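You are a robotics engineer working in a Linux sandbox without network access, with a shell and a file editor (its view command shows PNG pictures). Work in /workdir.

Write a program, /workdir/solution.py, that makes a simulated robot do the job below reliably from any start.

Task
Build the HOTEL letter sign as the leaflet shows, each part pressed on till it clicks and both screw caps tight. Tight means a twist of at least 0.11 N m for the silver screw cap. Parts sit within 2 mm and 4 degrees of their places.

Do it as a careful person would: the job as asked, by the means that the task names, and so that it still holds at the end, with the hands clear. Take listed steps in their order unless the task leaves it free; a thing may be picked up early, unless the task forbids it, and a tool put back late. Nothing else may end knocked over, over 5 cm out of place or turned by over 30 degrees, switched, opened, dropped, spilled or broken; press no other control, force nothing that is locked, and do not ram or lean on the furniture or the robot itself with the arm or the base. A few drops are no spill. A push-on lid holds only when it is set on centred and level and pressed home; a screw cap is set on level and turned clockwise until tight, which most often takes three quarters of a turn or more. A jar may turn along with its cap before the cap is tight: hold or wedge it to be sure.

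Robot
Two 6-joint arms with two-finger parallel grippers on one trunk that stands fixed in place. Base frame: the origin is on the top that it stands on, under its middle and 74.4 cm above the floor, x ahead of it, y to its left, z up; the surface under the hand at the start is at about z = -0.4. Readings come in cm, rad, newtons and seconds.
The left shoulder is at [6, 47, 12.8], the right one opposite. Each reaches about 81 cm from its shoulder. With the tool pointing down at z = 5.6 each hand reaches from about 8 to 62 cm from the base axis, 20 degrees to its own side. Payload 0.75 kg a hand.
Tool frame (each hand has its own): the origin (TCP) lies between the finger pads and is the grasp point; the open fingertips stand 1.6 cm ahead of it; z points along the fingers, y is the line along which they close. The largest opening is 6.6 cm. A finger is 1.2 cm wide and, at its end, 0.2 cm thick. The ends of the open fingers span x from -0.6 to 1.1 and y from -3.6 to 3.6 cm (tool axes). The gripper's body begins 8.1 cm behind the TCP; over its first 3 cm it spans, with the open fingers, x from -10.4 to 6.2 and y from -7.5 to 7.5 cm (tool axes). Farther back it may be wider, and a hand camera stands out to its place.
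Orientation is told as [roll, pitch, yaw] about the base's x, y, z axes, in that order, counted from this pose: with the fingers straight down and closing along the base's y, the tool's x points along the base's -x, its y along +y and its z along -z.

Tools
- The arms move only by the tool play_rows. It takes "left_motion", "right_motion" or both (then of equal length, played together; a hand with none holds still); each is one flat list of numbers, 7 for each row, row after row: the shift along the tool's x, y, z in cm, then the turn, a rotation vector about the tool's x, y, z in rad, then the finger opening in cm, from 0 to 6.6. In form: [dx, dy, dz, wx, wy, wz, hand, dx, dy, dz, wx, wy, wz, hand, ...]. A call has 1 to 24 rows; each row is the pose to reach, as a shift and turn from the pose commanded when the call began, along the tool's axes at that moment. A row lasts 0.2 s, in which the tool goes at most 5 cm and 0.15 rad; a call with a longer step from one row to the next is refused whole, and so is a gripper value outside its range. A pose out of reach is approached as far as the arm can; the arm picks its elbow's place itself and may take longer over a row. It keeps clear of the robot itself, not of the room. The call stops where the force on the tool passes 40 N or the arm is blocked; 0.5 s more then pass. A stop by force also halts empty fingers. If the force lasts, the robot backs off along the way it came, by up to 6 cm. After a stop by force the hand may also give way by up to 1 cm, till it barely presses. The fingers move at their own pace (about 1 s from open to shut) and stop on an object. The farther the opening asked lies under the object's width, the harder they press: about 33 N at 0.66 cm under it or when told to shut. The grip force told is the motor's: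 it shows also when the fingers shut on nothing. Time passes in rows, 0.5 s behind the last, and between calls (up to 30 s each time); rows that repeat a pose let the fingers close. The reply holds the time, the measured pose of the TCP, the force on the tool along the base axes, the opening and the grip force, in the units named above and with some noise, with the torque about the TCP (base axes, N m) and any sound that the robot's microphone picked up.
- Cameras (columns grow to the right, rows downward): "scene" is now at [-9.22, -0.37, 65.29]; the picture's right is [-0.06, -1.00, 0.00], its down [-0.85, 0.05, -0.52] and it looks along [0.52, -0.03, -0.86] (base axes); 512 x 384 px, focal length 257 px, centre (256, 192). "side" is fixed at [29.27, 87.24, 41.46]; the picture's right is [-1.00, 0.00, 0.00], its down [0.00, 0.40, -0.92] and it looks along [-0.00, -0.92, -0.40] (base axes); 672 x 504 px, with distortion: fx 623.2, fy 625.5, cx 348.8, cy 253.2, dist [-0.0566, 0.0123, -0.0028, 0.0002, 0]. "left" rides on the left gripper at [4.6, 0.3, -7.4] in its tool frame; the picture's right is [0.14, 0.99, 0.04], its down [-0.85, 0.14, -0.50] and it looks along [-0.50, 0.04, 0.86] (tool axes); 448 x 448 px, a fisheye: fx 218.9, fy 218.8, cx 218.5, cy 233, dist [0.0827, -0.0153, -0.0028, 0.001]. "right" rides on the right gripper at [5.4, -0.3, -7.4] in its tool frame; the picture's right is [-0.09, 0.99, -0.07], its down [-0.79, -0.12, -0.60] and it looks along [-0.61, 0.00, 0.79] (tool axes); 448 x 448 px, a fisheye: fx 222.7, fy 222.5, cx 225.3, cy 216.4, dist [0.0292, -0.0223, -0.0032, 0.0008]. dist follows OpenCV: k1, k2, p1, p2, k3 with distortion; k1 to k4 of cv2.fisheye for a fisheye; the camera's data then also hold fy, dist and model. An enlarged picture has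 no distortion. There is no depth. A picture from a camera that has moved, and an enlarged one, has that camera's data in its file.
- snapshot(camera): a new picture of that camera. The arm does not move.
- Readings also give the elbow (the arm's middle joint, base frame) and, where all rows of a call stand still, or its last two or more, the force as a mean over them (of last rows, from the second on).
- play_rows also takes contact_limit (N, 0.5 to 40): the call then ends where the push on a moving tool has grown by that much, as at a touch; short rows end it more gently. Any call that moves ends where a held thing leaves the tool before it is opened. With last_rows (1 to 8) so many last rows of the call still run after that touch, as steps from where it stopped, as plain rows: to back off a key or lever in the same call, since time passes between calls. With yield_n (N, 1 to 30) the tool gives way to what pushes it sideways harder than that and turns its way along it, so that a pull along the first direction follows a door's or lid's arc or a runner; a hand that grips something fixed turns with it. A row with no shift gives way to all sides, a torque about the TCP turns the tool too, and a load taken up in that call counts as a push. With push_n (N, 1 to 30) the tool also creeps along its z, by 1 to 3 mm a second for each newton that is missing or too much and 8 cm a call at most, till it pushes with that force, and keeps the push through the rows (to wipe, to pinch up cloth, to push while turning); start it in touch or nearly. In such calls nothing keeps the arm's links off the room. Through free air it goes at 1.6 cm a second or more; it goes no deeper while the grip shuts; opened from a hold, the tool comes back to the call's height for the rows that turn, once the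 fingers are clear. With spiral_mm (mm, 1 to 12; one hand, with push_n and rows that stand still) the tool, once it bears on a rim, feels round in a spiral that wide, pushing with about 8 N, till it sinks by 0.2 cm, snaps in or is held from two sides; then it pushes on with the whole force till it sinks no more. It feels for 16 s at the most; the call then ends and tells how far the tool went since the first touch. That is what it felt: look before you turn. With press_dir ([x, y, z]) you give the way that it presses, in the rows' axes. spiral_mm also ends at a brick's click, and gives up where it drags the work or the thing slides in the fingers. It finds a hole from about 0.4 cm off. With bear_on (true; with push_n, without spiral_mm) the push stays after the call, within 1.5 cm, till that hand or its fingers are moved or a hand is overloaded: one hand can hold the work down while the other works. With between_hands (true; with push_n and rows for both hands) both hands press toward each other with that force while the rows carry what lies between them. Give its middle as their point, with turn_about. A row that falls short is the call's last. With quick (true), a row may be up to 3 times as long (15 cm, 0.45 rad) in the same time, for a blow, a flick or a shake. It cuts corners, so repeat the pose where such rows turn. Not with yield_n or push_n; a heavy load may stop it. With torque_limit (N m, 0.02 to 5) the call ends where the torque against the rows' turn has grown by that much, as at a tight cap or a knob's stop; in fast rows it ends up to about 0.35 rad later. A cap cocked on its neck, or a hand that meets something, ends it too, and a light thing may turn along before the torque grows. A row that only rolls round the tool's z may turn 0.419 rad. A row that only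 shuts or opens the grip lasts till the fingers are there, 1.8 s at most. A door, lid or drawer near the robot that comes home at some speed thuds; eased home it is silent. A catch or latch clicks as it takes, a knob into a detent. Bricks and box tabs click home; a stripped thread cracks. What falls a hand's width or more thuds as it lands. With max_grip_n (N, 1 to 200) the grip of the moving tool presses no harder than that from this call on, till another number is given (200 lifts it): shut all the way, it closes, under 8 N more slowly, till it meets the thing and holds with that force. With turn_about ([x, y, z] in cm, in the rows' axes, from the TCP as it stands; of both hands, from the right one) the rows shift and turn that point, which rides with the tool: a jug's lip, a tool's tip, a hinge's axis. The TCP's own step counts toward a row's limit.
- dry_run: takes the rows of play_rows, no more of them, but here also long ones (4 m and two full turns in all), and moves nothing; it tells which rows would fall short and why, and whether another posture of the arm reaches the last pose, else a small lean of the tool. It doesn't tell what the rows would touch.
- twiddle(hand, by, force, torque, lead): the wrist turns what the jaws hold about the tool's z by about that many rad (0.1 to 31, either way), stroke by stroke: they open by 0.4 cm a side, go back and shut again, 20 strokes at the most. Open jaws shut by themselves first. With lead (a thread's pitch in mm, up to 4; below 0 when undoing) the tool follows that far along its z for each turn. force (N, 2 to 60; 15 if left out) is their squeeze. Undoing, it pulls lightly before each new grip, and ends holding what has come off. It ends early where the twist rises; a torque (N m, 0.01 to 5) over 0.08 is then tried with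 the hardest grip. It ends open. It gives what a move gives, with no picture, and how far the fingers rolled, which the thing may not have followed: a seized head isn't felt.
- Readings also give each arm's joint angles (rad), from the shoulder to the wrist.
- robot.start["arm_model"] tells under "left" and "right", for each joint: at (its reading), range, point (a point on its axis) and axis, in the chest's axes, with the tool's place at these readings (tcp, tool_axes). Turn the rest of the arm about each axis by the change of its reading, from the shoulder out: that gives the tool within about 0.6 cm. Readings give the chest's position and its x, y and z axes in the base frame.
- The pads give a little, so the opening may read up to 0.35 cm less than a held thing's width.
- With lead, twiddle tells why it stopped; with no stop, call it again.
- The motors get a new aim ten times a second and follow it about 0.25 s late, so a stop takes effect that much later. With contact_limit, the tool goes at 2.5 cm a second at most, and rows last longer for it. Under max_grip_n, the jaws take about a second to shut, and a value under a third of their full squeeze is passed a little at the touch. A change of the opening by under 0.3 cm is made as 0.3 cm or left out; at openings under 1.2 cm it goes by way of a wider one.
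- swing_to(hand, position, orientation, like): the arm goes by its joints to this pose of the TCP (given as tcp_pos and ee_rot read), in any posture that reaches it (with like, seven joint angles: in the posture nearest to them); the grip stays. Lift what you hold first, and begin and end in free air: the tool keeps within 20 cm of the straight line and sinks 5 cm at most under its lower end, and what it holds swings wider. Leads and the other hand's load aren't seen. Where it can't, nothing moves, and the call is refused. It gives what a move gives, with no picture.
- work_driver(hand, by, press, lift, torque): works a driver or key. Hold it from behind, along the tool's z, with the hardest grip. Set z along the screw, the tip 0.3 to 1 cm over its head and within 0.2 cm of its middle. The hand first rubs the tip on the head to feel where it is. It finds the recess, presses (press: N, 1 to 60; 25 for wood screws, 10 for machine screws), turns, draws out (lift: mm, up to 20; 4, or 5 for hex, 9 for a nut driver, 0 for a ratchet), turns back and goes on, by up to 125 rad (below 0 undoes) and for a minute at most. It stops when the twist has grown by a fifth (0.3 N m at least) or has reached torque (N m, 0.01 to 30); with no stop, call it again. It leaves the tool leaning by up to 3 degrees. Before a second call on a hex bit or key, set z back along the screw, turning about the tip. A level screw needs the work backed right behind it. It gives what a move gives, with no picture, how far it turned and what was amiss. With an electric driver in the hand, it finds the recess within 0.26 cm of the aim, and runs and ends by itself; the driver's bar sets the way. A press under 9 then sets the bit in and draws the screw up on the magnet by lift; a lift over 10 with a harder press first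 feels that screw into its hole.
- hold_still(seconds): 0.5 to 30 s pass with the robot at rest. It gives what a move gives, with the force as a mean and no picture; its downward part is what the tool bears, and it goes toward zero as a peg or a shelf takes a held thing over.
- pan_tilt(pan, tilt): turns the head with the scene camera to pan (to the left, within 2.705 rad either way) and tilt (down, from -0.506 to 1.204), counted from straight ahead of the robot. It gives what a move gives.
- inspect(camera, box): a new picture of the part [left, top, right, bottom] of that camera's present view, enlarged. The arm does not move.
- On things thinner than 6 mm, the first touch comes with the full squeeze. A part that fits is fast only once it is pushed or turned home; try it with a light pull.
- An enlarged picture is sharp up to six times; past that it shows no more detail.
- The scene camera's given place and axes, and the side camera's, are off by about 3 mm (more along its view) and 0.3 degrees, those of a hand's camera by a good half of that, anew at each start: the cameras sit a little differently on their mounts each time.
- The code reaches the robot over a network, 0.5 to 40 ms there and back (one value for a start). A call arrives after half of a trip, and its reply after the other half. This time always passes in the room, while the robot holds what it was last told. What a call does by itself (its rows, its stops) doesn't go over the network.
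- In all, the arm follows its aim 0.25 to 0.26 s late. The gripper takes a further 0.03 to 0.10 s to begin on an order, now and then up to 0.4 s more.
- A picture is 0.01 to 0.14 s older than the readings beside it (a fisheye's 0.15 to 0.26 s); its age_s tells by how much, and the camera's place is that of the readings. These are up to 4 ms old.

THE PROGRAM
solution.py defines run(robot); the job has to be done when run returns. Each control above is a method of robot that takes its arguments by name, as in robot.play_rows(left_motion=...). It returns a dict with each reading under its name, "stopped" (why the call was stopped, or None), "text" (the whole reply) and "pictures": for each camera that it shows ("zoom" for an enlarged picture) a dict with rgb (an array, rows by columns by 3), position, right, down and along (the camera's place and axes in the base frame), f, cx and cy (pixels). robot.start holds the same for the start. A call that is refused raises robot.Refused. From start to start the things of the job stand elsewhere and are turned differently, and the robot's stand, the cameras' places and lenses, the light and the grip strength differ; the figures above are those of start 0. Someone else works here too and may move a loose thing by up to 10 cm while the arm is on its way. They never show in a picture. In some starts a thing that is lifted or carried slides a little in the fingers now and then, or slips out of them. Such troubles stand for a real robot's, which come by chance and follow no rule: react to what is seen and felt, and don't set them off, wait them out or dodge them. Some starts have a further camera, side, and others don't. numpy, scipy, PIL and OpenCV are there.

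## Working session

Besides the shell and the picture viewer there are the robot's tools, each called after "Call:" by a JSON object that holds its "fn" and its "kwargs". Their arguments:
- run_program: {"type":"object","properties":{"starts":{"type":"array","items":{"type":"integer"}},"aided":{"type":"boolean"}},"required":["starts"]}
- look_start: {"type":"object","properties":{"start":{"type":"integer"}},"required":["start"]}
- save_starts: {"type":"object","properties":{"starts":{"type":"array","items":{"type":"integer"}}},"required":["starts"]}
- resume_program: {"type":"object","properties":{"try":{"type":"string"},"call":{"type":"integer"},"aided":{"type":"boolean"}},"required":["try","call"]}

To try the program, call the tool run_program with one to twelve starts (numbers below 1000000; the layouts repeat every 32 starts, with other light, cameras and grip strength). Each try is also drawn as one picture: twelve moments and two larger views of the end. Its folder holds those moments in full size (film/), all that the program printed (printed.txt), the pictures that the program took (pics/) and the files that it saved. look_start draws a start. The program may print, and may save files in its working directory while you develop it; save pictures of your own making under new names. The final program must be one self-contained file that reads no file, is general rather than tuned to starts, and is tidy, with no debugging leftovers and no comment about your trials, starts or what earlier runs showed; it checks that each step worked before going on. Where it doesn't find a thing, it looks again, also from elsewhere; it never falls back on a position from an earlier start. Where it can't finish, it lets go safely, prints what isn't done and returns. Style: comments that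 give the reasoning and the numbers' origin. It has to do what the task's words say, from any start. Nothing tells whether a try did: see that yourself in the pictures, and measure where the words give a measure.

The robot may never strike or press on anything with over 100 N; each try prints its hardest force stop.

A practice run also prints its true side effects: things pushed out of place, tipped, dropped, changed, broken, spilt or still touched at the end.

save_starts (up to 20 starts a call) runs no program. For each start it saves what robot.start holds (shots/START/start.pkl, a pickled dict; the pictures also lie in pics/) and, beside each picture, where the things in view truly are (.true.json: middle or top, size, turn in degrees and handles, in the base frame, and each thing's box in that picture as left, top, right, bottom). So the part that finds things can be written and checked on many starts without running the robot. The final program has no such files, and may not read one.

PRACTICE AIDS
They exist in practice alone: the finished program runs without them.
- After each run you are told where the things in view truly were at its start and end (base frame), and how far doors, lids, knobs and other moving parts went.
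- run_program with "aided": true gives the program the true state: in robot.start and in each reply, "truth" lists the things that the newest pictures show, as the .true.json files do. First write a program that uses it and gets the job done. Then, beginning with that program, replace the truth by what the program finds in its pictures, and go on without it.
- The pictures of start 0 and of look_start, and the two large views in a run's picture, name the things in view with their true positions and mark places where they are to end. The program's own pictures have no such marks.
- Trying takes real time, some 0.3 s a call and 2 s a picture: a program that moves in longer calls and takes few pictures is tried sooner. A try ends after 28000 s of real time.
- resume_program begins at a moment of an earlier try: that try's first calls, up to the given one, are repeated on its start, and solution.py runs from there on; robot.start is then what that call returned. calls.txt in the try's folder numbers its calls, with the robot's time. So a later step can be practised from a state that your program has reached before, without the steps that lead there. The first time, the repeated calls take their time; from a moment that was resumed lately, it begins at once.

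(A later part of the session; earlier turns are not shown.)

Call:
{"fn": "run_program", "kwargs": {"starts": [0,1,3,24]}}

```text
start 0: the program ran to its end; ended at 487 s after 393 calls; force stops 0; side effects: none; picture: runs/019_start0/film.png
truly, at the start (base frame, cm): grey light module middle [46.6, 34.3, 1.0], turned -18.0 degrees; grey light module middle [42.9, 20.0, 1.1], turned -127.0 degrees; grey light module middle [44.8, 12.8, 1.0], turned 153.0 degrees; grey light module middle [44.3, 6.9, 1.0], turned -95.0 degrees; grey light module middle [45.4, -1.7, 1.0], turned -111.0 degrees; white letter h block middle [38.3, -3.4, 1.7], turned 92.0 degrees; white letter o block middle [32.5, 23.4, 1.7], turned 166.0 degrees; white letter t block middle [37.3, 38.5, 0.8], turned -76.0 degrees; white letter e block middle [36.1, 5.5, 1.7], turned 102.0 degrees; white letter l block middle [36.2, 14.1, 1.7], turned -54.0 degrees; yellow letter h face middle [37.9, -42.2, 0.5], turned -175.0 degrees; yellow letter o face middle [38.3, -11.6, 0.9], turned -89.0 degrees; yellow letter t face middle [24.0, -34.4, 0.9], turned -59.0 degrees; yellow letter e face middle [28.6, -42.5, 0.5], turned 111.0 degrees; yellow letter l face middle [42.5, -21.4, 0.9], turned 94.0 degrees; red light bar middle [48.6, -16.6, 1.2], turned 91.0 degrees
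truly, at the end (base frame, cm): grey light module middle [46.7, 34.3, 1.0], turned -19.0 degrees; grey light module middle [42.9, 20.1, 1.1], turned -127.0 degrees; grey light module middle [44.8, 12.8, 1.0], turned 154.0 degrees; grey light module middle [44.3, 6.9, 1.0], turned -98.0 degrees; grey light module middle [45.4, -1.6, 1.0], turned -113.0 degrees; white letter h block middle [38.3, -3.3, 1.7], turned 92.0 degrees; white letter o block middle [32.6, 23.4, 1.7], turned 166.0 degrees; white letter t block middle [37.3, 38.5, 0.8], turned -76.0 degrees; white letter e block middle [36.1, 5.5, 1.7], turned 102.0 degrees; white letter l block middle [36.2, 14.2, 1.7], turned -54.0 degrees; yellow letter h face middle [37.9, -42.2, 0.5], turned -175.0 degrees; yellow letter o face middle [38.3, -11.6, 0.9], turned -89.0 degrees; yellow letter t face middle [24.0, -34.4, 0.9], turned -59.0 degrees; yellow letter e face middle [28.6, -42.5, 0.5], turned 111.0 degrees; yellow letter l face middle [42.5, -21.4, 0.9], turned 93.0 degrees; red light bar middle [19.8, -3.4, 1.9], turned -85.0 degrees

start 1: the program ran to its end; ended at 146 s after 118 calls; force stops 0; side effects: none; picture: runs/019_start1/film.png
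truly, at the start (base frame, cm): grey light module middle [50.1, 25.4, 1.0], turned 109.0 degrees; grey light module middle [41.7, 15.7, 1.0], turned -76.0 degrees; grey light module middle [46.6, 7.0, 1.0], turned -76.0 degrees; grey light module middle [47.0, 13.5, 1.0], turned -95.0 degrees; grey light module middle [49.9, -8.5, 1.0], turned -135.0 degrees; white letter h block middle [40.9, 2.6, 1.7], turned -53.0 degrees; white letter o block middle [41.4, -6.1, 1.7], turned -73.0 degrees; white letter t block middle [43.6, 30.6, 1.7], turned 82.0 degrees; white letter e block middle [37.0, 22.4, 1.7], turned 176.0 degrees; white letter l block middle [40.5, 9.2, 1.7], turned -95.0 degrees; yellow letter h face middle [38.0, -15.2, 0.9], turned 9.0 degrees; yellow letter o face middle [44.9, -39.7, 0.9], turned -69.0 degrees; yellow letter t face middle [42.3, -31.2, 0.9], turned 108.0 degrees; yellow letter e face middle [41.6, -24.4, 0.9], turned 102.0 degrees; yellow letter l face middle [25.5, -39.8, 0.9], turned -62.0 degrees; red light bar middle [51.2, -21.4, 1.0], turned -94.0 degrees
truly, at the end (base frame, cm): grey light module middle [50.1, 25.4, 1.0], turned 109.0 degrees; grey light module middle [41.7, 15.7, 1.0], turned -77.0 degrees; grey light module middle [46.6, 7.0, 1.0], turned -77.0 degrees; grey light module middle [47.0, 13.5, 1.0], turned -95.0 degrees; grey light module middle [49.9, -8.5, 1.0], turned -135.0 degrees; white letter h block middle [40.9, 2.6, 1.7], turned -53.0 degrees; white letter o block middle [41.4, -6.1, 1.7], turned -73.0 degrees; white letter t block middle [43.6, 30.6, 1.7], turned 82.0 degrees; white letter e block middle [37.0, 22.4, 1.7], turned 176.0 degrees; white letter l block middle [40.5, 9.2, 1.7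], turned -95.0 degrees; yellow letter h face middle [38.0, -15.2, 0.9], turned 9.0 degrees; yellow letter o face middle [44.9, -39.7, 0.9], turned -69.0 degrees; yellow letter t face middle [42.3, -31.2, 0.9], turned 108.0 degrees; yellow letter e face middle [41.6, -24.4, 0.9], turned 102.0 degrees; yellow letter l face middle [25.5, -39.8, 0.9], turned -62.0 degrees; red light bar middle [51.2, -21.4, 1.0], turned -94.0 degrees

start 3: the program ran to its end; ended at 515 s after 389 calls; force stops 0; side effects: none; picture: runs/019_start3/film.png
truly, at the start (base frame, cm): grey light module middle [51.7, 33.0, 0.8], turned -18.0 degrees; grey light module middle [50.9, 20.5, 0.8], turned 17.0 degrees; grey light module middle [50.6, 13.9, 0.8], turned 136.0 degrees; grey light module middle [48.6, 6.7, 0.8], turned 91.0 degrees; grey light module middle [49.7, 3.0, 0.8], turned -156.0 degrees; white letter h block middle [40.1, 27.5, 1.4], turned 98.0 degrees; white letter o block middle [40.2, 9.4, 1.4], turned -108.0 degrees; white letter t block middle [34.9, 36.6, 1.4], turned -64.0 degrees; white letter e block middle [42.5, 19.0, 1.4], turned -98.0 degrees; white letter l block middle [39.4, 1.4, 1.4], turned 84.0 degrees; yellow letter h face middle [36.1, -32.3, 0.6], turned 67.0 degrees; yellow letter o face middle [39.7, -6.0, 0.6], turned -110.0 degrees; yellow letter t face middle [38.4, -22.2, 0.6], turned 132.0 degrees; yellow letter e face middle [22.8, -36.0, 0.6], turned -51.0 degrees; yellow letter l face middle [40.0, -13.4, 0.6], turned -97.0 degrees; red light bar middle [47.6, -9.4, 0.7], turned -87.0 degrees
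truly, at the end (base frame, cm): grey light module middle [51.7, 33.0, 0.8], turned -18.0 degrees; grey light module middle [50.9, 20.5, 0.8], turned 17.0 degrees; grey light module middle [50.6, 13.9, 0.8], turned 136.0 degrees; grey light module middle [48.6, 6.7, 0.8], turned 91.0 degrees; grey light module middle [49.7, 3.0, 0.8], turned -156.0 degrees; white letter h block middle [40.1, 27.6, 1.4], turned 98.0 degrees; white letter o block middle [40.2, 9.4, 1.4], turned -108.0 degrees; white letter t block middle [34.9, 36.7, 1.4], turned -64.0 degrees; white letter e block middle [42.5, 19.0, 1.4], turned -98.0 degrees; white letter l block middle [39.4, 1.4, 1.4], turned 84.0 degrees; yellow letter h face middle [36.0, -32.3, 0.6], turned 67.0 degrees; yellow letter o face middle [39.7, -6.0, 0.6], turned -110.0 degrees; yellow letter t face middle [38.3, -22.1, 0.6], turned 132.0 degrees; yellow letter e face middle [22.8, -36.0, 0.6], turned -51.0 degrees; yellow letter l face middle [40.0, -13.3, 0.6], turned -97.0 degrees; red light bar middle [22.3, 1.2, 1.7], turned -92.0 degrees

start 24: the program ran to its end; ended at 386 s after 272 calls; force stops 0; side effects: none; picture: runs/019_start24/film.png
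truly, at the start (base frame, cm): grey light module middle [51.0, 22.0, 0.6], turned -68.0 degrees; grey light module middle [51.1, 18.6, 0.6], turned 116.0 degrees; grey light module middle [49.0, 11.2, 0.6], turned -151.0 degrees; grey light module middle [51.7, 4.8, 0.6], turned 167.0 degrees; grey light module middle [51.1, -3.4, 0.6], turned 177.0 degrees; white letter h block middle [42.4, 20.2, 1.2], turned 95.0 degrees; white letter o block middle [36.6, 31.2, 1.2], turned -116.0 degrees; white letter t block middle [42.9, -5.0, 1.2], turned -77.0 degrees; white letter e block middle [44.3, 4.0, 1.2], turned -111.0 degrees; white letter l block middle [42.3, 12.3, 1.2], turned 103.0 degrees; yellow letter h face middle [46.8, -38.6, 0.4], turned 145.0 degrees; yellow letter o face middle [42.4, -13.1, 0.4], turned -105.0 degrees; yellow letter t face middle [44.9, -19.7, 0.4], turned 94.0 degrees; yellow letter e face middle [35.5, -43.4, 0.0], turned 89.0 degrees; yellow letter l face middle [32.6, -33.2, 0.4], turned -73.0 degrees; red light bar middle [51.8, -19.7, 0.5], turned 98.0 degrees
truly, at the end (base frame, cm): grey light module middle [50.9, 22.0, 0.6], turned -68.0 degrees; grey light module middle [51.0, 18.7, 0.6], turned 116.0 degrees; grey light module middle [48.9, 11.2, 0.6], turned -151.0 degrees; grey light module middle [51.6, 4.9, 0.6], turned 167.0 degrees; grey light module middle [51.1, -3.4, 0.6], turned 177.0 degrees; white letter h block middle [42.4, 20.2, 1.2], turned 95.0 degrees; white letter o block middle [36.5, 31.2, 1.2], turned -116.0 degrees; white letter t block middle [42.8, -5.0, 1.2], turned -77.0 degrees; white letter e block middle [44.3, 4.0, 1.2], turned -111.0 degrees; white letter l block middle [42.2, 12.3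, 1.2], turned 103.0 degrees; yellow letter h face middle [46.7, -38.5, 0.4], turned 145.0 degrees; yellow letter o face middle [42.4, -13.0, 0.4], turned -105.0 degrees; yellow letter t face middle [44.9, -19.7, 0.4], turned 94.0 degrees; yellow letter e face middle [35.5, -43.4, -0.1], turned 90.0 degrees; yellow letter l face middle [32.5, -33.2, 0.4], turned -73.0 degrees; red light bar middle [26.7, 5.4, 1.8], turned 100.0 degrees
```

```bash
cd /workdir && ./lg 019_start0 | cut -c1-200 | tail -n +4
```

```text
 40 MOVE bar right [48.18 -16.46 1.28] -> [19.38 -3.51 1.87] seat lean 10 10 w 1.15 cost 4.3 wall 47
 48 #8 look .92/557 [-.21 -.1 -.19] part .92 [.01 -.17 -0 -0 0 -0] 
 51 MISHAP the part has just been moved
 57 #10 SURVEY missing [] scale .954 [23.95 -3.11 1.5]
 57 MOVE bar right [49.61 -23.19 1.28] -> [19.38 -3.52 1.87] seat lean 0 0 w 1.15 cost 6.2 wall 65
 66 #11 look .95/298 [-.08 -.03 -.04] part .88 [.04 .03 -0 -0 -0 -.01] 
 76 #12 look .94/271 [.02 -.06 -.01] took .97 w 1.02 miss [-.02 -.04 .04]
 83 #13 look .95/393 [.01 .13 .21] hold .92/76 [.06 -.01 .14 -0 -.04 0] w 1.02
 86 #14 look .90/287 [.01 -.01 -.04] hold .95/77 [.07 0 .05 0 -.02 0] w 1.02
 94 lower [-.17 .62 .93 .02 .13 0] [-.27 .61 .81 .03 .13 0] [-2.1 -3.6 10.8]
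 96 push 2 [.18 .61 .47 .03 .1 -0] [18.77 1.91 1.95] [4.1 -1.1 7.3]
 98 push 2 [.18 .61 .45 .03 .11 -0] [18.77 1.92 1.95] [3.1 -.5 11.2]
 100 push 2 [.13 .18 .3 .01 .11 -.01] [18.78 2.35 1.91] [3.4 -2.9 8.8]
 101 push 2 [.12 .17 .3 .01 .11 -0] [18.78 2.37 1.91] [1.8 -7.4 10.7]
 106 #15 look .91/291 [0 -.04 .05] hold .98/81 [-.23 -.03 .08 -.01 .01 0] w 1.04
 114 lower [-.33 .75 .85 .02 .13 0] [-.31 .62 .65 .03 .13 0] [-2.2 -5.6 7.8]
 117 push 2 [.1 .65 .32 .04 .11 -0] [18.81 1.66 1.92] [3.6 -1.3 9.4]
 118 push 2 [.12 .51 .3 .03 .11 -.01] [18.78 1.8 1.96] [2.5 -2.3 8.2]
 120 push 2 [.06 .2 .21 .01 .11 -0] [18.79 2.11 1.94] [2.7 -1.0 10.3]
 121 push 2 [.05 -.01 .17 0 .11 -0] [18.76 2.33 1.96] [1.2 -6.0 7.9]
 126 #16 look .95/297 [.15 -.02 .02] STANDS .93 [-.04 -0 .11 -0 -0 -0]
 130 lower [-1.2 -1.6 8.9]
 132 push 18 [19.28 -3.57 2.92] [1.7 3.3 16.2]
 133 HEARD snap None [3.0 3.7 20.7]
 133 push 24 [19.3 -3.55 2.82] [3.0 3.7 20.7]
 134 push 0 [19.25 -3.84 2.83] [.4 -1.7 -.9]
 135 #17 look .95/290 [-.02 .01 -.08] STANDS .95 [.01 -.13 -.03 0 0 0]
 142 #18 SURVEY missing [] scale .954 [23.89 -3.09 1.5]
 142 MOVE cap left [22.92 26.49 1.13] -> [17.68 17.2 2.22] seat lean 0 0 w 2.10 cost .1 wall 174
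 150 #19 look .91/916 [-.03 -.04 0] part .80 [-.05 -.06 -0 0 -0 -0] 
 156 #20 look .89/533 [-.05 -.06 -.06] took .83 w 1.97 miss [.04 -.03 -.06]
 158 #21 look .90/238 [.02 .01 -.11] hold .97/39 [-.09 -.01 .12 -0 .04 0] w 1.97
 160 #22 look .93/237 [-.02 -.08 -.02] hold .97/39 [-.02 0 .03 .01 -0 -0] w 1.97
 165 lower [-.07 0 1 0 0 0] [-.05 -.07 .65 .01 .01 0] [-2.4 4.7 14.5]
 170 push 0 [.03 -.05 .14 .01 .02 .01] [17.64 17.3 2.34] [1.9 -3.9 1.2]
 171 turn .56 lag .002 .02 1.96 [.0 -1.0 -3.4]
 173 turn 1.12 lag .005 .05 1.96 [-.3 -3.1 -4.2]
 174 turn 1.68 lag .009 .07 1.96 [-1.1 -1.1 -2.9]
 176 turn 2.24 lag .006 .07 1.96 [-.3 .8 -3.7]
 177 turn 2.80 lag .009 .16 1.96 [.5 .9 -2.5]
 188 #23 look .95/198 [-0 -0 -.01] STANDS .85 [-.04 .06 .22 0 -.02 -0]
 193 turn 3.36 lag .013 .12 1.93 [-.5 .6 .4]
 195 turn 3.92 lag .008 .06 1.93 [-.4 -.1 .0]
 196 turn 4.48 lag .009 .08 1.93 [-.9 -1.8 .9]
 198 turn 5.04 lag .009 .08 1.95 [-.5 -.6 .4]
 199 turn 5.60 lag .011 .09 1.95 [-.7 .1 -.7]
 201 turn 6.16 lag .011 .05 1.95 [.0 .9 1.2]
 202 turn 6.72 lag .009 .09 1.95 [-.4 1.0 -1.2]
 204 turn 7.28 lag .013 .1 1.93 [-.4 .6 -.2]
 205 turn 7.84 lag .008 .08 1.93 [.5 .6 -.4]
 207 turn 8.40 lag .010 .07 1.93 [1.3 -.9 .1]
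 218 #24 look .95/196 [-.03 -.06 .02] STANDS .84 [.01 .04 .04 -0 -.01 0]
 225 turn 8.96 lag .007 .05 1.96 [.2 -.7 .3]
 226 turn 9.52 lag .009 .08 1.96 [.0 -1.7 -.3]
 228 turn 10.08 lag .010 .09 1.96 [.4 .2 -.6]
 229 turn 10.64 lag .010 .07 1.96 [.5 -2.4 -.2]
 231 turn 11.20 lag .001 .06 1.96 [-.7 -3.1 .1]
 232 turn 11.76 lag .004 .08 1.96 [-.9 .2 -.5]
 234 turn 12.32 lag .005 .05 1.96 [-1.1 1.3 2.3]
 235 turn 12.88 lag .008 .09 1.96 [-.7 1.5 2.2]
 237 turn 13.44 lag .007 .07 1.96 [-.9 1.0 .0]
 239 turn 14.00 lag .006 .1 1.96 [-.4 2.1 1.1]
 250 #25 look .95/197 [.02 -.02 .02] STANDS .92 [.01 .02 .02 -.01 -0 0]
 255 turn 14.56 lag .015 .06 1.97 [.5 -1.7 .7]
 256 turn 15.12 lag .006 .08 1.97 [-.2 -1.1 .0]
 258 turn 15.68 lag .005 .08 1.97 [-2.4 -1.0 .0]
 259 turn 16.24 lag .009 .06 1.97 [-1.5 -1.1 -.2]
 261 turn 16.80 lag .007 .08 1.97 [-.6 -1.9 .5]
 262 turn 17.36 lag .008 .06 1.97 [-.8 -1.4 .2]
 264 turn 17.92 lag .001 .07 1.97 [-.2 -3.1 -.3]
 265 turn 18.48 lag .003 .06 1.97 [.3 -1.6 .3]
 267 turn 19.04 lag .010 .09 1.97 [-.5 1.2 2.4]
 268 turn 19.18 lag .010 .09 1.97 [.0 -.1 1.9]
 278 #26 look .92/187 [.01 .07 -.01] STANDS .90 [-.04 .08 -0 .01 -.01 -0]
 285 turn 19.32 lag .004 .09 1.96 [-.3 1.0 .4]
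 286 turn 19.46 lag .013 .08 1.96 [.1 -.3 -.3]
 286 turn 19.60 lag .011 .05 1.96 [-.3 -1.0 .3]
 287 turn 19.74 lag .012 .07 1.96 [-.7 -2.0 .1]
 288 turn 19.88 lag -.001 .02 1.96 [.5 -2.2 .9]
 289 turn 20.02 lag .010 .08 1.96 [.2 -.4 -.6]
 290 turn 20.16 lag .003 .04 1.96 [1.2 -2.7 .4]
 291 turn 20.30 lag .010 .09 1.96 [.3 -1.6 -.2]
 292 turn 20.44 lag .009 .08 1.96 [.2 -1.3 .0]
 293 turn 20.58 lag .007 .07 1.96 [-.4 -2.1 -.5]
 294 turn 20.72 lag .013 .06 1.96 [-1.3 -.2 -.2]
 295 turn 20.86 lag .001 .03 1.96 [1.5 -1.3 .3]
 296 turn 21.00 lag .009 .08 1.96 [-.4 -3.8 .1]
 297 turn 21.14 lag .009 .15 1.96 [.3 -2.0 -.4]
 297 turn 21.28 lag .012 .17 1.96 [-1.7 -1.7 .2]
 298 turn 21.42 lag .014 .23 1.96 [-2.0 -2.9 -.3]
 299 turn 21.56 lag .020 .27 1.97 [-1.8 .3 -.1]
 300 turn 21.70 lag .013 .31 1.99 [-1.3 .2 .9]
 301 turn 21.84 lag .008 .2 1.97 [-.4 2.0 -.3]
 302 turn 21.98 lag .011 .19 1.96 [-1.2 .1 .3]
 303 turn 22.12 lag .017 .32 1.95 [-1.2 1.7 .6]
 304 turn 22.26 lag .016 .27 1.96 [-1.3 1.5 .0]
 305 turn 22.40 lag .016 .34 1.97 [-1.7 .1 1.0]
 306 turn 22.54 lag .015 .27 1.99 [-.5 1.5 .0]
 307 turn 22.68 lag .011 .17 1.97 [-1.3 1.6 .4]
 307 turn 22.82 lag .016 .27 1.95 [-.4 1.9 .1]
 308 turn 22.96 lag .013 .21 1.95 [-1.0 .8 .3]
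 309 turn 23.10 lag .017 .32 1.96 [.1 1.0 .1]
 310 turn 23.24 lag .015 .31 1.99 [-2.1 1.7 2.4]
 311 turn 23.38 lag .012 .22 1.99 [-.5 1.0 -.4]
 312 turn 23.52 lag .011 .22 1.97 [-.6 .5 2.5]
 313 turn 23.66 lag .010 .26 1.95 [-.6 1.1 3.3]
 314 turn 23.80 lag .018 .33 1.95 [.6 1.3 2.4]
 315 turn 23.94 lag .017 .39 1.97 [.3 1.4 1.1]
 316 turn 24.08 lag .013 .32 1.99 [.9 -.4 -.2]
 317 turn 24.22 lag .009 .21 1.97 [1.3 -2.5 -.4]
 318 turn 24.36 lag .008 .27 1.96 [1.5 -2.2 -.5]
 328 #27 look .93/192 [-.01 .02 -.03] STANDS .91 [-.03 .09 -.09 -.01 -.02 0]
 333 turn 24.50 lag .013 .36 1.99 [-1.0 .1 -.2]
 333 turn 24.64 lag .010 .14 1.99 [-1.8 -.1 .8]
 334 turn 24.78 lag .011 .17 1.96 [-.1 -.4 .9]
 335 turn 24.92 lag .015 .21 1.95 [-.3 -1.0 -.6]
 336 turn 25.06 lag .015 .28 1.95 [-.1 -.5 .4]
 337 turn 25.20 lag .012 .3 1.97 [.4 .8 -.2]
 338 turn 25.34 lag .017 .27 2.0 [1.0 -1.0 .1]
 339 turn 25.48 lag .010 .19 1.97 [-.4 1.9 .2]
 340 turn 25.62 lag .021 .22 1.96 [.6 -.8 -.2]
 341 turn 25.76 lag .019 .27 1.95 [.1 .8 .3]
 342 turn 25.90 lag .022 .32 1.96 [-1.4 .0 .4]
 343 turn 26.04 lag .021 .37 1.97 [-.1 .6 .4]
 344 turn 26.18 lag .019 .28 1.99 [-.9 -.6 .5]
 345 turn 26.32 lag .019 .18 1.97 [-.8 1.4 -.9]
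 345 turn 26.46 lag .013 .23 1.95 [-.3 -.2 -.8]
 346 turn 26.60 lag .022 .29 1.95 [-1.4 -.7 .5]
 347 turn 26.74 lag .026 .34 1.97 [-.2 -1.2 1.1]
 348 turn 26.88 lag .018 .32 1.99 [-.1 2.1 1.8]
 349 turn 27.02 lag .012 .16 1.99 [-1.1 .2 -.3]
 350 turn 27.16 lag .016 .24 1.96 [-.9 -.9 .8]
 351 turn 27.30 lag .019 .3 1.95 [-1.1 -.3 .0]
 352 turn 27.44 lag .021 .28 1.96 [-1.2 -.1 .0]
 353 turn 27.58 lag .019 .29 1.97 [-1.1 -.8 .3]
 354 turn 27.72 lag .008 .23 1.99 [-1.9 -2.2 .7]
 355 turn 27.86 lag .010 .17 1.97 [-1.9 -1.0 .7]
 355 turn 28.00 lag .009 .31 1.95 [-3.1 -1.0 1.9]
 357 turn 28.14 lag .017 .27 1.95 [-2.1 -.6 .0]
 357 turn 28.28 lag .019 .32 1.96 [.1 -.6 .5]
 358 turn 28.42 lag .016 .31 1.99 [-.1 -.1 3.2]
 359 turn 28.56 lag .012 .25 1.99 [-.3 -1.1 -.2]
 360 turn 28.70 lag .012 .22 1.97 [-.6 .3 4.4]
 361 turn 28.84 lag .012 .29 1.95 [-.2 .7 4.3]
 362 turn 28.98 lag .014 .24 1.95 [-.4 .3 2.5]
 363 turn 29.12 lag .011 .36 1.97 [-1.3 -.9 2.0]
 364 turn 29.26 lag .014 .28 1.99 [-.2 -.4 .4]
 365 turn 29.40 lag .008 .16 1.97 [.5 -.6 4.2]
 366 turn 29.54 lag .021 .28 1.96 [.2 -.8 -.4]
 376 #28 look .93/194 [-.02 .01 .02] STANDS .89 [-.03 .08 -.08 -.02 -0 0]
 383 turn 29.68 lag .022 .34 1.97 [-.9 -.7 1.4]
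 384 turn 29.82 lag .012 .23 1.99 [.8 -1.1 -.4]
 385 turn 29.96 lag .020 .22 1.97 [.8 -.6 -1.3]
 386 turn 30.10 lag .016 .26 1.93 [-.3 -.9 .2]
 386 turn 30.24 lag .020 .31 1.95 [.1 -.7 1.2]
 387 turn 30.38 lag .019 .35 1.97 [.6 -1.2 .3]
 388 turn 30.52 lag .012 .29 1.99 [.8 -1.8 -.1]
 389 turn 30.66 lag .009 .16 1.97 [-1.0 -1.5 -1.2]
 390 turn 30.80 lag .010 .16 1.96 [.2 -1.3 -.1]
 391 turn 30.94 lag .022 .35 1.95 [.8 -4.1 -.6]
 392 turn 31.08 lag .009 .15 1.96 [.3 -1.4 -.3]
 393 turn 31.22 lag .021 .37 1.97 [.1 -2.3 .5]
 394 turn 31.36 lag .020 .26 1.99 [-.1 -3.4 .7]
 395 turn 31.50 lag .014 .18 1.97 [-1.4 -.2 -.1]
 396 turn 31.64 lag .013 .26 1.95 [-1.1 -2.1 .3]
 397 turn 31.78 lag .012 .22 1.95 [-1.2 -.9 .1]
 397 turn 31.92 lag .011 .28 1.97 [-1.1 -1.7 .1]
 398 turn 32.06 lag .016 .27 1.99 [-1.9 -1.7 -.1]
 399 turn 32.20 lag .005 .15 1.99 [-1.6 -.5 .2]
 400 turn 32.34 lag .010 .19 1.96 [-2.6 .9 -.4]
 401 turn 32.48 lag .008 .28 1.95 [-2.1 .8 -.5]
 402 turn 32.62 lag .010 .23 1.96 [-1.9 1.3 -1.0]
 403 turn 32.76 lag .016 .34 1.97 [-.7 .5 1.2]
 404 turn 32.90 lag .014 .25 1.99 [-1.4 .3 -.5]
 405 turn 33.04 lag .012 .24 1.97 [-1.7 .6 .1]
 406 turn 33.18 lag .017 .25 1.95 [-1.6 2.1 .7]
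 407 turn 33.32 lag .019 .27 1.95 [-1.0 .0 1.8]
 407 turn 33.46 lag .014 .34 1.96 [-2.3 1.2 2.1]
 408 turn 33.60 lag .016 .29 1.99 [-2.0 -.8 -1.0]
 409 turn 33.74 lag .007 .23 1.99 [-1.6 1.3 4.9]
 410 turn 33.88 lag .010 .19 1.97 [-1.0 1.4 1.7]
 411 turn 34.02 lag .011 .29 1.95 [-1.2 .6 .8]
 412 turn 34.16 lag .011 .28 1.95 [-.5 .3 3.3]
 413 turn 34.30 lag .012 .34 1.97 [.6 -1.3 2.0]
 414 turn 34.44 lag .009 .29 1.99 [.6 .2 2.9]
 415 turn 34.58 lag .014 .21 1.97 [.2 -1.0 .6]
 416 turn 34.72 lag .014 .24 1.96 [.7 -1.6 .7]
 426 #29 look .93/194 [-.05 -0 -0] STANDS .90 [-.03 .1 -.07 -.01 -.01 0]
 431 turn 34.86 lag .021 .33 1.99 [-.1 -1.2 -.6]
 432 turn 35.00 lag .023 .24 1.99 [1.3 -1.0 -.3]
 433 turn 35.14 lag .015 .18 1.97 [-.2 -.9 -.2]
 433 turn 35.28 lag .020 .25 1.95 [1.0 -.8 1.4]
 434 turn 35.42 lag .012 .24 1.95 [.0 .4 .8]
 435 turn 35.56 lag .014 .31 1.97 [.8 .5 -.2]
 436 turn 35.70 lag .014 .29 2.0 [.0 -.7 .2]
 437 turn 35.84 lag .018 .2 1.97 [1.1 -.9 .0]
 438 turn 35.98 lag .016 .28 1.96 [.5 .5 .3]
 439 turn 36.12 lag .017 .3 1.95 [-.3 .0 -1.0]
 440 turn 36.26 lag .019 .26 1.96 [-1.5 .9 1.4]
 441 turn 36.40 lag .021 .33 1.97 [-.5 .4 .4]
 442 turn 36.54 lag .017 .22 1.99 [.2 -.8 .1]
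 443 turn 36.68 lag .009 .13 1.97 [-1.1 .6 1.2]
 444 turn 36.82 lag .015 .25 1.95 [-1.8 -2.2 .1]
 444 turn 36.96 lag .013 .27 1.95 [-.9 -.4 -.1]
 445 turn 37.10 lag .012 .32 1.97 [-1.6 -.6 1.8]
 446 turn 37.24 lag .014 .28 1.99 [-3.0 -1.1 1.3]
 447 turn 37.38 lag .009 .24 1.99 [-1.3 -.3 .6]
 448 turn 37.52 lag .010 .22 1.96 [-2.0 .3 1.4]
 449 turn 37.66 lag .013 .25 1.95 [-2.8 .2 .9]
 450 turn 37.80 lag .013 .27 1.96 [-1.7 -.5 .7]
 451 turn 37.94 lag .017 .35 1.97 [-3.4 1.1 .8]
 452 turn 38.08 lag .009 .25 2.0 [-2.2 .5 .3]
 453 turn 38.22 lag .003 .2 1.97 [-2.8 1.3 1.0]
 454 turn 38.36 lag .005 .31 1.95 [-2.8 .8 .5]
 455 turn 38.50 lag .009 .24 1.95 [-2.9 .3 .4]
 455 turn 38.64 lag .023 .34 1.96 [-4.5 1.1 3.2]
 456 turn 38.78 lag .012 .33 1.99 [-2.7 2.2 .2]
 457 turn 38.92 lag .016 .25 1.99 [-2.9 1.7 6.1]
 458 turn 39.06 lag .015 .26 1.97 [-1.9 3.6 3.1]
 459 turn 39.20 lag .021 .34 1.95 [-2.2 4.3 5.3]
 460 turn 39.34 lag .020 .27 1.95 [-1.8 .3 1.2]
 461 turn 39.48 lag .012 .33 1.97 [.0 .9 3.7]
 462 turn 39.62 lag .016 .28 2.0 [.8 .6 -.2]
 463 turn 39.76 lag .017 .18 1.99 [.4 -.2 -.5]
 464 turn 39.90 lag .020 .26 1.96 [.6 .2 .8]
 474 #30 look .95/199 [-.05 -.06 -.01] STANDS .88 [.02 .02 -.09 -.01 -.01 0]
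 478 #31 look .95/175 [-0 .05 .01] STANDS .92 [-.01 .09 -.01 -.02 -.01 -0]
 485 #32 SURVEY missing [] scale .954 [23.95 -3.02 1.5]
```

```bash
cd /workdir
for s in 1 3 24; do echo == $s; ./lg 019_start$s | cut -c1-200 | tail -n +4 | awk '/ turn /{printf "%s ",$6; next}{print}' | grep -vE '^ *(File|~|\^)'; done | cut -c1-260
```

```text
== 1
 39 Traceback (most recent call last):
 drive(blambda b:any(b.fitted.values())most=1); b.recover()
 try: b.advance()
 if not self.take(moves[0]):
IndexError: list index out of range
 39 MOVE cap left [20.43 27.38 1.1] -> [22.85 14.35 2.23] seat lean 0 0 w 2.13 cost .1 wall 46
 43 #8 look .96/685 [-.01 -.11 -.08] part .54 [-.01 -.11 .02 0 0 -0] 
 50 #9 look .94/315 [-0 .05 -.09] took .66 w 1.98 miss [.02 .03 -.04]
 52 #10 look .95/247 [.08 .22 -.03] hold .99/43 [-.14 .01 .35 0 .03 -0] w 1.98
 55 #11 look .93/248 [.13 -.14 -0] hold .93/42 [-.02 .01 .07 .01 -.02 -0] w 1.98
 63 lower [.02 .04 .99 0 -0 -0] [-.04 .13 .58 .01 .01 -0] [-1.5 2.5 9.4]
.05 .04 .02 .05 .03  82 MISHAP the part isn't in its seat
 90 #13 SURVEY missing [] scale .968 [27.75 -6.61 1.5]
 90 MOVE cap left [15.13 13.15 .28] -> [22.86 14.35 2.23] seat lean 0 0 w 2.13 cost .1 wall 101
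 99 #14 look .93/427 [-.12 .09 .15] part .74 [-.05 -0 -0 0 -0 -0] 
 108 #15 look .89/271 [.05 .02 -.08] took .74 w 2.01 miss [-0 .03 -.1]
 110 #16 look .96/173 [.02 .02 -.01] hold 1.00/44 [-.05 .01 .27 -0 .04 0] w 2.01
 113 #17 look .93/187 [0 -.04 -.05] hold 1.00/44 [-.02 .01 .04 -0 0 0] w 2.01
 118 lower [0 .02 .84 0 0 0] [.04 .13 .53 .01 -0 -0] [-1.6 2.6 11.2]
.07 .04 .07 .09 .06  136 MISHAP the part isn't in its seat
 144 #19 SURVEY missing [] scale .968 [27.75 -6.61 1.5]
== 3
 39 MOVE bar right [47.38 -10.01 1.04] -> [42 0 7] stage lean 10 46 w 1.61 cost 2.5 wall 46
 48 #8 look .92/752 [-.22 -.04 -.12] part .96 [0 -.04 -0 0 -0 -0] 
 59 #9 look .91/481 [.07 .01 -.02] took .92 w 1.48 miss [-.07 .11 -.16]
 63 #10 look .89/673 [.02 -.05 -.09] hold .92/121 [-.06 0 .2 0 -.03 -.01] w 1.48
 83 #12 look .68/520 [.13 -.14 .02] HANDED .88 w 1.01 [.05 0 -.16 0 0 0]
 87 #13 look .93/277 [.04 -.06 -.12] hold .90/124 [.1 -.02 .38 -.01 -.01 0] w 1.01
 90 #14 look .94/262 [-.01 0 -.06] hold .91/122 [-0 .01 .21 0 .03 -0] w 1.01
 99 lower [.35 -.78 .92 -.02 -.13 -0] [.29 -.43 -.44 .01 -.12 -0] [-.2 1.2 1.8]
 101 push 3 [.14 -.23 -.58 .01 -.11 .01] [22.61 2.16 1.65] [7.7 -1.9 2.2]
 102 push 2 [.13 -.03 -.62 .02 -.1 .01] [22.61 2.37 1.62] [5.9 -5.7 5.3]
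 104 push 2 [.13 .21 -.63 .03 -.1 .01] [22.61 2.6 1.64] [6.6 -7.8 5.4]
 106 push 2 [.14 .47 -.64 .04 -.1 .01] [22.63 2.86 1.65] [5.1 -7.5 5.0]
 109 #15 look .95/188 [.01 -.09 .03] STANDS .92 [.08 -0 -.1 -.02 .01 -0]
 114 lower [.1 3.1 10.0]
 115 push 18 [23.25 1.01 1.74] [.0 -1.6 10.3]
 116 push 24 [23.25 1.02 1.73] [.5 -2.0 18.5]
 118 push 29 [23.26 1.01 1.72] [-1.5 .7 22.1]
 119 push 33 [23.27 1.01 1.71] [-2.2 -1.2 30.9]
 120 push 36 [23.27 1 1.7] [-2.3 2.0 30.4]
 122 push 0 [23.15 .9 1.87] [1.4 .7 -.9]
 123 MISHAP the part isn't in its seat
 130 #17 SURVEY missing [] scale .944 [26.91 .4 1.5]
 130 MOVE bar right [21.83 .47 2.11] -> [42 0 7] stage lean 25 46 w 1.61 cost 2.5 wall 141
 140 #18 look .94/603 [.16 -.18 -.02] part .95 [.41 .09 .02 -0 2.01 .01] 
 140 #18 look .94/603 [.16 -.18 -.02] took False w 6.55 miss [.39 -1.05 7.22]
 140 Traceback (most recent call last):
 drive(blambda b:any(b.fitted.values())most=1); b.recover()
 try: b.advance()
 if not self.take(moves[0]):
IndexError: list index out of range
 140 MOVE cap left [16.9 18.65 .31] -> [23.25 21.08 2.21] seat lean 0 0 w 2.08 cost .1 wall 147
 150 #19 look .87/481 [-.1 .08 -.05] part .65 [-.06 -.01 .02 0 -0 0] 
 156 #20 look .74/274 [-.02 -.05 -.02] took .54 w 1.94 miss [.03 -.05 .1]
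 158 #21 look .94/189 [.03 0 -0] hold .97/44 [-.11 -.01 .25 -0 .05 0] w 1.94
 161 #22 look .84/222 [-.02 .02 -.03] hold .91/42 [-.02 -0 .04 -0 0 0] w 1.94
 170 lower [-.22 -.14 .95 -0 -0 -0] [-.28 -.08 .6 .02 0 -0] [-3.9 3.1 15.5]
 174 push 0 [.01 -.13 .04 .02 .01 .01] [23.24 21.14 2.53] [2.9 -4.1 -1.2]
.04 .06 .06 .04 .1  193 #23 look .94/202 [.03 .15 0] STANDS .81 [.02 .07 .13 -0 -0 -0]
.05 .08 .1 .07 .09 .07 .04 .09 .12 .11  228 #24 look .94/198 [-.08 .04 .01] STANDS .88 [.02 .08 .08 -.02 -.01 -0]
.05 .05 .02 .08 .05 .04 .06 .05 .1 .07  262 #25 look .93/197 [.04 .01 -0] STANDS .94 [0 .06 -.01 -.03 -0 -0]
.09 .08 .07 .08 .07 .03 .07 .13 .11 .22  291 #26 look .95/201 [-.05 .02 .01] STANDS .86 [.01 .05 -.05 -.03 -.02 -0]
.26 .24 .26 .27 .26 .24 .17 .25 .29 .36 .3 .16 .22 .25 .29 .36 .32 .15 .26 .26 .31 .31 .26 .2 .26 .27 .31 .25 .21 .29 .28 .25 .3 .3 .2 .29 .27  339 #27 look .94/199 [-.06 -0 -.01] STANDS .87 [.01 .06 -.07 -.02 0 0]
.18 .23 .21 .29 .3 .19 .19 .25 .25 .27 .31 .21 .25 .26 .27 .33 .29 .19 .24 .3 .32 .31 .23 .21 .3 .28 .36 .25 .24 .33 .26 .27 .34 .25 .16 .28 .29  392 #28 look .94/200 [-.04 .02 -.01] STANDS .89 [-.01 .05 -.03 -.03 .02 0]
.18 .27 .25 .23 .33 .26 .17 .25 .25 .32 .29 .18 .2 .26 .25 .33 .24 .19 .27 .23 .27 .31 .22 .22 .26 .22 .31 .26 .2 .23 .27 .26 .34 .26 .23 .26 .24  445 #29 look .95/199 [-0 -.01 .02] STANDS .85 [.01 .06 -.08 -.02 -.01 -0]
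.23 .28 .21 .29 .35 .26 .1 .19 .27 .3 .34 .18 .18 .29 .28 .38 .24 .21 .23 .3 .3 .27 .19 .22 .26 .24 .33 .31 .22 .28 .28 .26 .29 .28 .17 .28 .27  498 #30 look .94/198 [-.02 .02 -.01] STANDS .88 [-.01 .03 -.01 -.02 0 0]
 506 #31 look .95/178 [.01 -.01 0] STANDS .94 [0 .06 -.07 -.01 .01 0]
 513 #32 SURVEY missing [] scale .944 [26.99 .4 1.5]
== 24
 40 MOVE bar right [52.04 -19.18 1.06] -> [42 0 6.5] stage lean 0 45 w 1.59 cost 2.5 wall 46
 49 #8 look .91/601 [-.1 .07 .09] part .91 [.01 .1 -.02 -0 -0 -.01] 
 58 #9 look .92/364 [.19 .08 -.11] took .85 w 1.49 miss [.1 .09 .04]
 62 #10 look .96/259 [.02 -.22 .04] hold .91/121 [-.19 .02 .32 .01 -.01 -0] w 1.49
 83 #12 look .76/559 [-.11 -.05 .12] HANDED .90 w 1.02 [.06 0 -.05 0 -0 0]
 87 #13 look .94/237 [.05 .11 -.08] hold .91/113 [.11 .05 .03 .01 .02 0] w 1.02
 90 #14 look .97/255 [.03 .05 -.05] hold .92/111 [.15 -.02 -.29 -0 .03 -0] w 1.02
 94 lower [.23 -.54 .83 -.02 -.13 -0] [.24 -.58 .62 -.02 -.13 -0] [-.8 3.9 10.9]
 96 push 2 [-.08 -.46 .36 -.01 -.11 0] [25.11 -3.09 1.76] [2.4 2.4 8.2]
 98 push 2 [-.07 -.21 .29 0 -.1 .01] [25.09 -2.84 1.71] [5.4 -3.5 8.4]
 99 push 2 [-.09 -.17 .27 .01 -.1 .01] [25.07 -2.79 1.7] [4.7 -7.2 8.8]
 101 push 2 [-.1 -.07 .24 .01 -.1 .01] [25.05 -2.69 1.68] [6.0 -10.0 6.9]
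 104 #15 look .97/264 [.03 -.03 -0] hold .96/117 [.02 -.01 -.1 -0 0 0] w 1.02
 110 lower [.26 -.65 .79 -.02 -.13 -0] [.27 -.64 .7 -.02 -.13 -0] [-2.0 4.6 12.7]
 113 push 2 [-.12 -.6 .41 -.01 -.11 .01] [25.1 -3.27 1.71] [2.4 2.9 10.4]
 114 push 2 [-.13 -.6 .41 -.01 -.11 .01] [25.08 -3.27 1.71] [5.4 -5.4 12.4]
 116 push 2 [-.11 -.18 .37 .01 -.1 .01] [25.07 -2.83 1.7] [4.9 -6.0 10.4]
 117 push 2 [-.12 -.12 .36 .01 -.1 .01] [25.06 -2.78 1.69] [5.5 -8.4 9.3]
 120 #16 look .96/267 [.04 .03 -0] hold .97/118 [-.03 0 -.05 -0 .01 -0] w 1.02
 127 lower [.25 -.61 .79 -.02 -.13 0] [.26 -.64 .71 -.02 -.13 0] [-2.5 5.1 11.3]
 129 push 2 [.08 -.68 .67 -.02 -.12 .01] [25.31 -3.31 1.89] [4.1 -.6 13.7]
 130 push 2 [-.09 -.55 .5 -.01 -.11 .01] [25.12 -3.19 1.74] [3.2 -2.4 8.7]
 132 push 2 [-.09 -.19 .43 .01 -.1 .02] [25.09 -2.82 1.7] [4.4 -4.8 11.1]
 133 push 2 [-.1 -.14 .42 .01 -.1 .02] [25.08 -2.77 1.69] [5.6 -9.2 8.1]
 138 #17 look .94/255 [-.07 -.05 -.03] hold .96/112 [.01 .01 -.02 -0 .01 -.01] w 1.02
 147 lower [.26 -.59 .78 -.02 -.13 -0] [.26 -.66 .66 -.01 -.13 -0] [-4.0 8.1 11.4]
 149 push 2 [-.02 -.6 .63 -.01 -.11 .01] [25.21 -3.26 1.83] [2.1 1.9 11.6]
 151 push 2 [-.16 -.58 .47 -.01 -.11 .01] [25.06 -3.24 1.68] [3.8 -6.0 9.6]
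 152 push 2 [-.15 -.28 .48 .01 -.1 .01] [25.04 -2.94 1.71] [5.2 -7.1 9.7]
 154 push 2 [-.18 -.16 .45 .01 -.1 .02] [25 -2.81 1.69] [5.5 -11.2 9.9]
 154 MISHAP the part doesn't go in
 158 #18 look .92/250 [.14 -0 -.02] hold .95/117 [.04 -.02 -.1 -0 -.04 .02] w 1.02
 163 lower [-.9 1.1 7.4]
 169 #19 SURVEY missing [] scale .934 [29.62 -3.99 1.51]
 169 MOVE bar left [27.1 5.86 2.31] -> [25.14 -4.23 1.87] seat lean 0 0 w 1.12 cost 1.6 wall 225
 178 #20 look .92/980 [-.14 .08 .06] part .98 [-.02 -.15 0 0 0 -0] 
 189 #21 look .89/683 [-.03 -.01 -.04] took .95 w 1.02 miss [.09 .04 -.06]
 191 #22 look .96/242 [.05 .01 -.02] hold .96/115 [-.07 .01 -.19 0 .02 0] w 1.02
 194 #23 look .98/249 [-.01 .06 .01] hold .97/117 [-.01 -.01 -.04 -0 0 0] w 1.02
 203 lower [.31 -.65 .78 -.02 -.13 -0] [.31 -.67 .75 -.02 -.13 -0] [-3.4 5.5 12.5]
 205 push 2 [.1 -.63 .73 -.02 -.12 0] [25.19 -2.71 2.17] [3.3 .4 13.0]
 207 push 2 [-.08 -.2 .32 .01 -.1 .01] [24.96 -2.28 1.81] [3.6 -.5 9.4]
 208 push 2 [-.08 -.17 .28 .01 -.1 .01] [24.96 -2.25 1.78] [5.5 -6.9 7.4]
 210 push 2 [-.09 -.16 .28 .01 -.1 .01] [24.95 -2.24 1.78] [6.9 -12.1 7.2]
 212 #24 look .98/254 [-0 .08 -.03] hold .96/116 [.01 .02 -.04 0 .01 -0] w 1.02
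 217 lower [.24 -.53 .74 -.02 -.13 -0] [.26 -.58 .71 -.02 -.13 0] [-3.2 4.1 10.9]
 219 push 2 [-.1 -.5 .4 -.01 -.11 .01] [24.97 -2.6 1.79] [3.0 3.5 9.9]
 221 push 2 [-.07 -.34 .38 0 -.1 .01] [24.98 -2.43 1.78] [3.8 -2.6 9.6]
 222 push 2 [-.06 -.11 .27 .01 -.1 .01] [24.97 -2.2 1.7] [6.6 -9.4 11.8]
 224 push 2 [-.06 -.09 .26 .01 -.1 .01] [24.96 -2.18 1.69] [7.0 -8.8 7.8]
 228 #25 look .98/249 [-.03 .07 .01] hold .97/114 [.01 0 -.06 -0 .01 -0] w 1.02
 235 lower [.25 -.62 .84 -.02 -.13 -0] [.24 -.68 .72 -.02 -.13 -0] [-2.4 6.7 10.7]
 237 push 2 [-.06 -.62 .43 -.01 -.11 .01] [25.02 -2.74 1.74] [3.2 .1 10.0]
 239 push 2 [-.1 -.49 .42 -0 -.11 .01] [24.97 -2.61 1.75] [5.3 -5.3 13.4]
 240 push 2 [-.07 -.13 .34 .01 -.1 .01] [24.97 -2.24 1.69] [4.9 -5.7 11.8]
 242 push 2 [-.11 0 .31 .02 -.1 .01] [24.92 -2.1 1.68] [6.4 -11.8 11.1]
 247 #26 look .96/246 [-0 -.1 0] hold .98/114 [-0 .01 -.05 -0 .01 -.01] w 1.02
 251 lower [.25 -.54 .75 -.02 -.13 -0] [.25 -.56 .73 -.02 -.13 -0] [-1.8 5.2 10.9]
 253 push 2 [-.06 -.47 .47 -0 -.11 .01] [25.03 -2.58 1.73] [3.4 3.6 8.7]
 255 push 2 [-.04 -.46 .47 -0 -.11 .01] [25.03 -2.58 1.73] [6.1 -6.0 11.0]
 257 push 2 [-.01 -.24 .43 0 -.1 .01] [25.04 -2.35 1.7] [5.9 -9.4 11.3]
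 258 push 2 [-.1 -.1 .42 .01 -.1 .01] [24.94 -2.21 1.71] [5.9 -10.3 9.0]
 258 MISHAP the part doesn't go in
 262 #27 look .93/266 [-.02 -.02 -.03] hold .93/112 [-.01 -.02 -.07 -.01 -.03 .01] w 1.02
 267 lower [-1.2 4.4 7.9]
 274 #28 SURVEY missing [] scale .934 [29.58 -3.96 1.51]
 274 MOVE cap right [19.08 -6.78 .33] -> [26.42 -24.49 2.22] seat lean 0 0 w 2.06 cost .1 wall 391
 283 #29 look .93/1121 [.06 -.12 -.04] part .68 [.03 -.04 -0 -0 -0 -0] 
 292 #30 look .91/688 [.04 .04 -.05] took .67 w 1.92 miss [-.02 .03 -.08]
 294 #31 look .97/90 [-0 -.01 -.02] hold .96/41 [-.13 -0 .3 0 .05 -0] w 1.92
 297 #32 look .88/120 [-.05 -.03 -.03] hold .99/43 [-.06 .01 .11 -0 -0 0] w 1.92
 304 lower [.02 .07 .97 0 -0 0] [-.06 .02 .57 -.01 .01 0] [-3.6 -2.9 15.4]
.0 .06 .05 .06 .04  323 MISHAP the part isn't in its seat
 332 #34 SURVEY missing [] scale .934 [29.58 -3.96 1.52]
 332 MOVE cap right [26.16 -24.82 2.18] -> [26.42 -24.49 2.22] seat lean 0 0 w 2.06 cost .1 wall 448
 340 #35 look .89/839 [-.1 -.04 .04] part .81 [-.26 .24 -0 0 -0 -0] 
 347 #36 look .94/629 [-.03 .02 -.08] took .69 w 1.83 miss [.03 -.12 -.04]
 348 #37 look 1.00/87 [.04 -0 0] hold .96/38 [-.55 .03 -.21 .01 -.19 0] w 1.83
 351 #38 look .99/121 [.05 .01 -.04] hold .78/30 [.06 -.02 -.16 -.01 -.04 -0] w 1.83
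 356 lower [-0 .04 .9 0 -0 -0] [-.16 -.13 .5 -.01 .01 -0] [-2.3 -1.1 7.6]
.06 .07 .09 .12 .04  375 MISHAP the part isn't in its seat
 384 #40 SURVEY missing [] scale .934 [29.58 -3.96 1.52]
```

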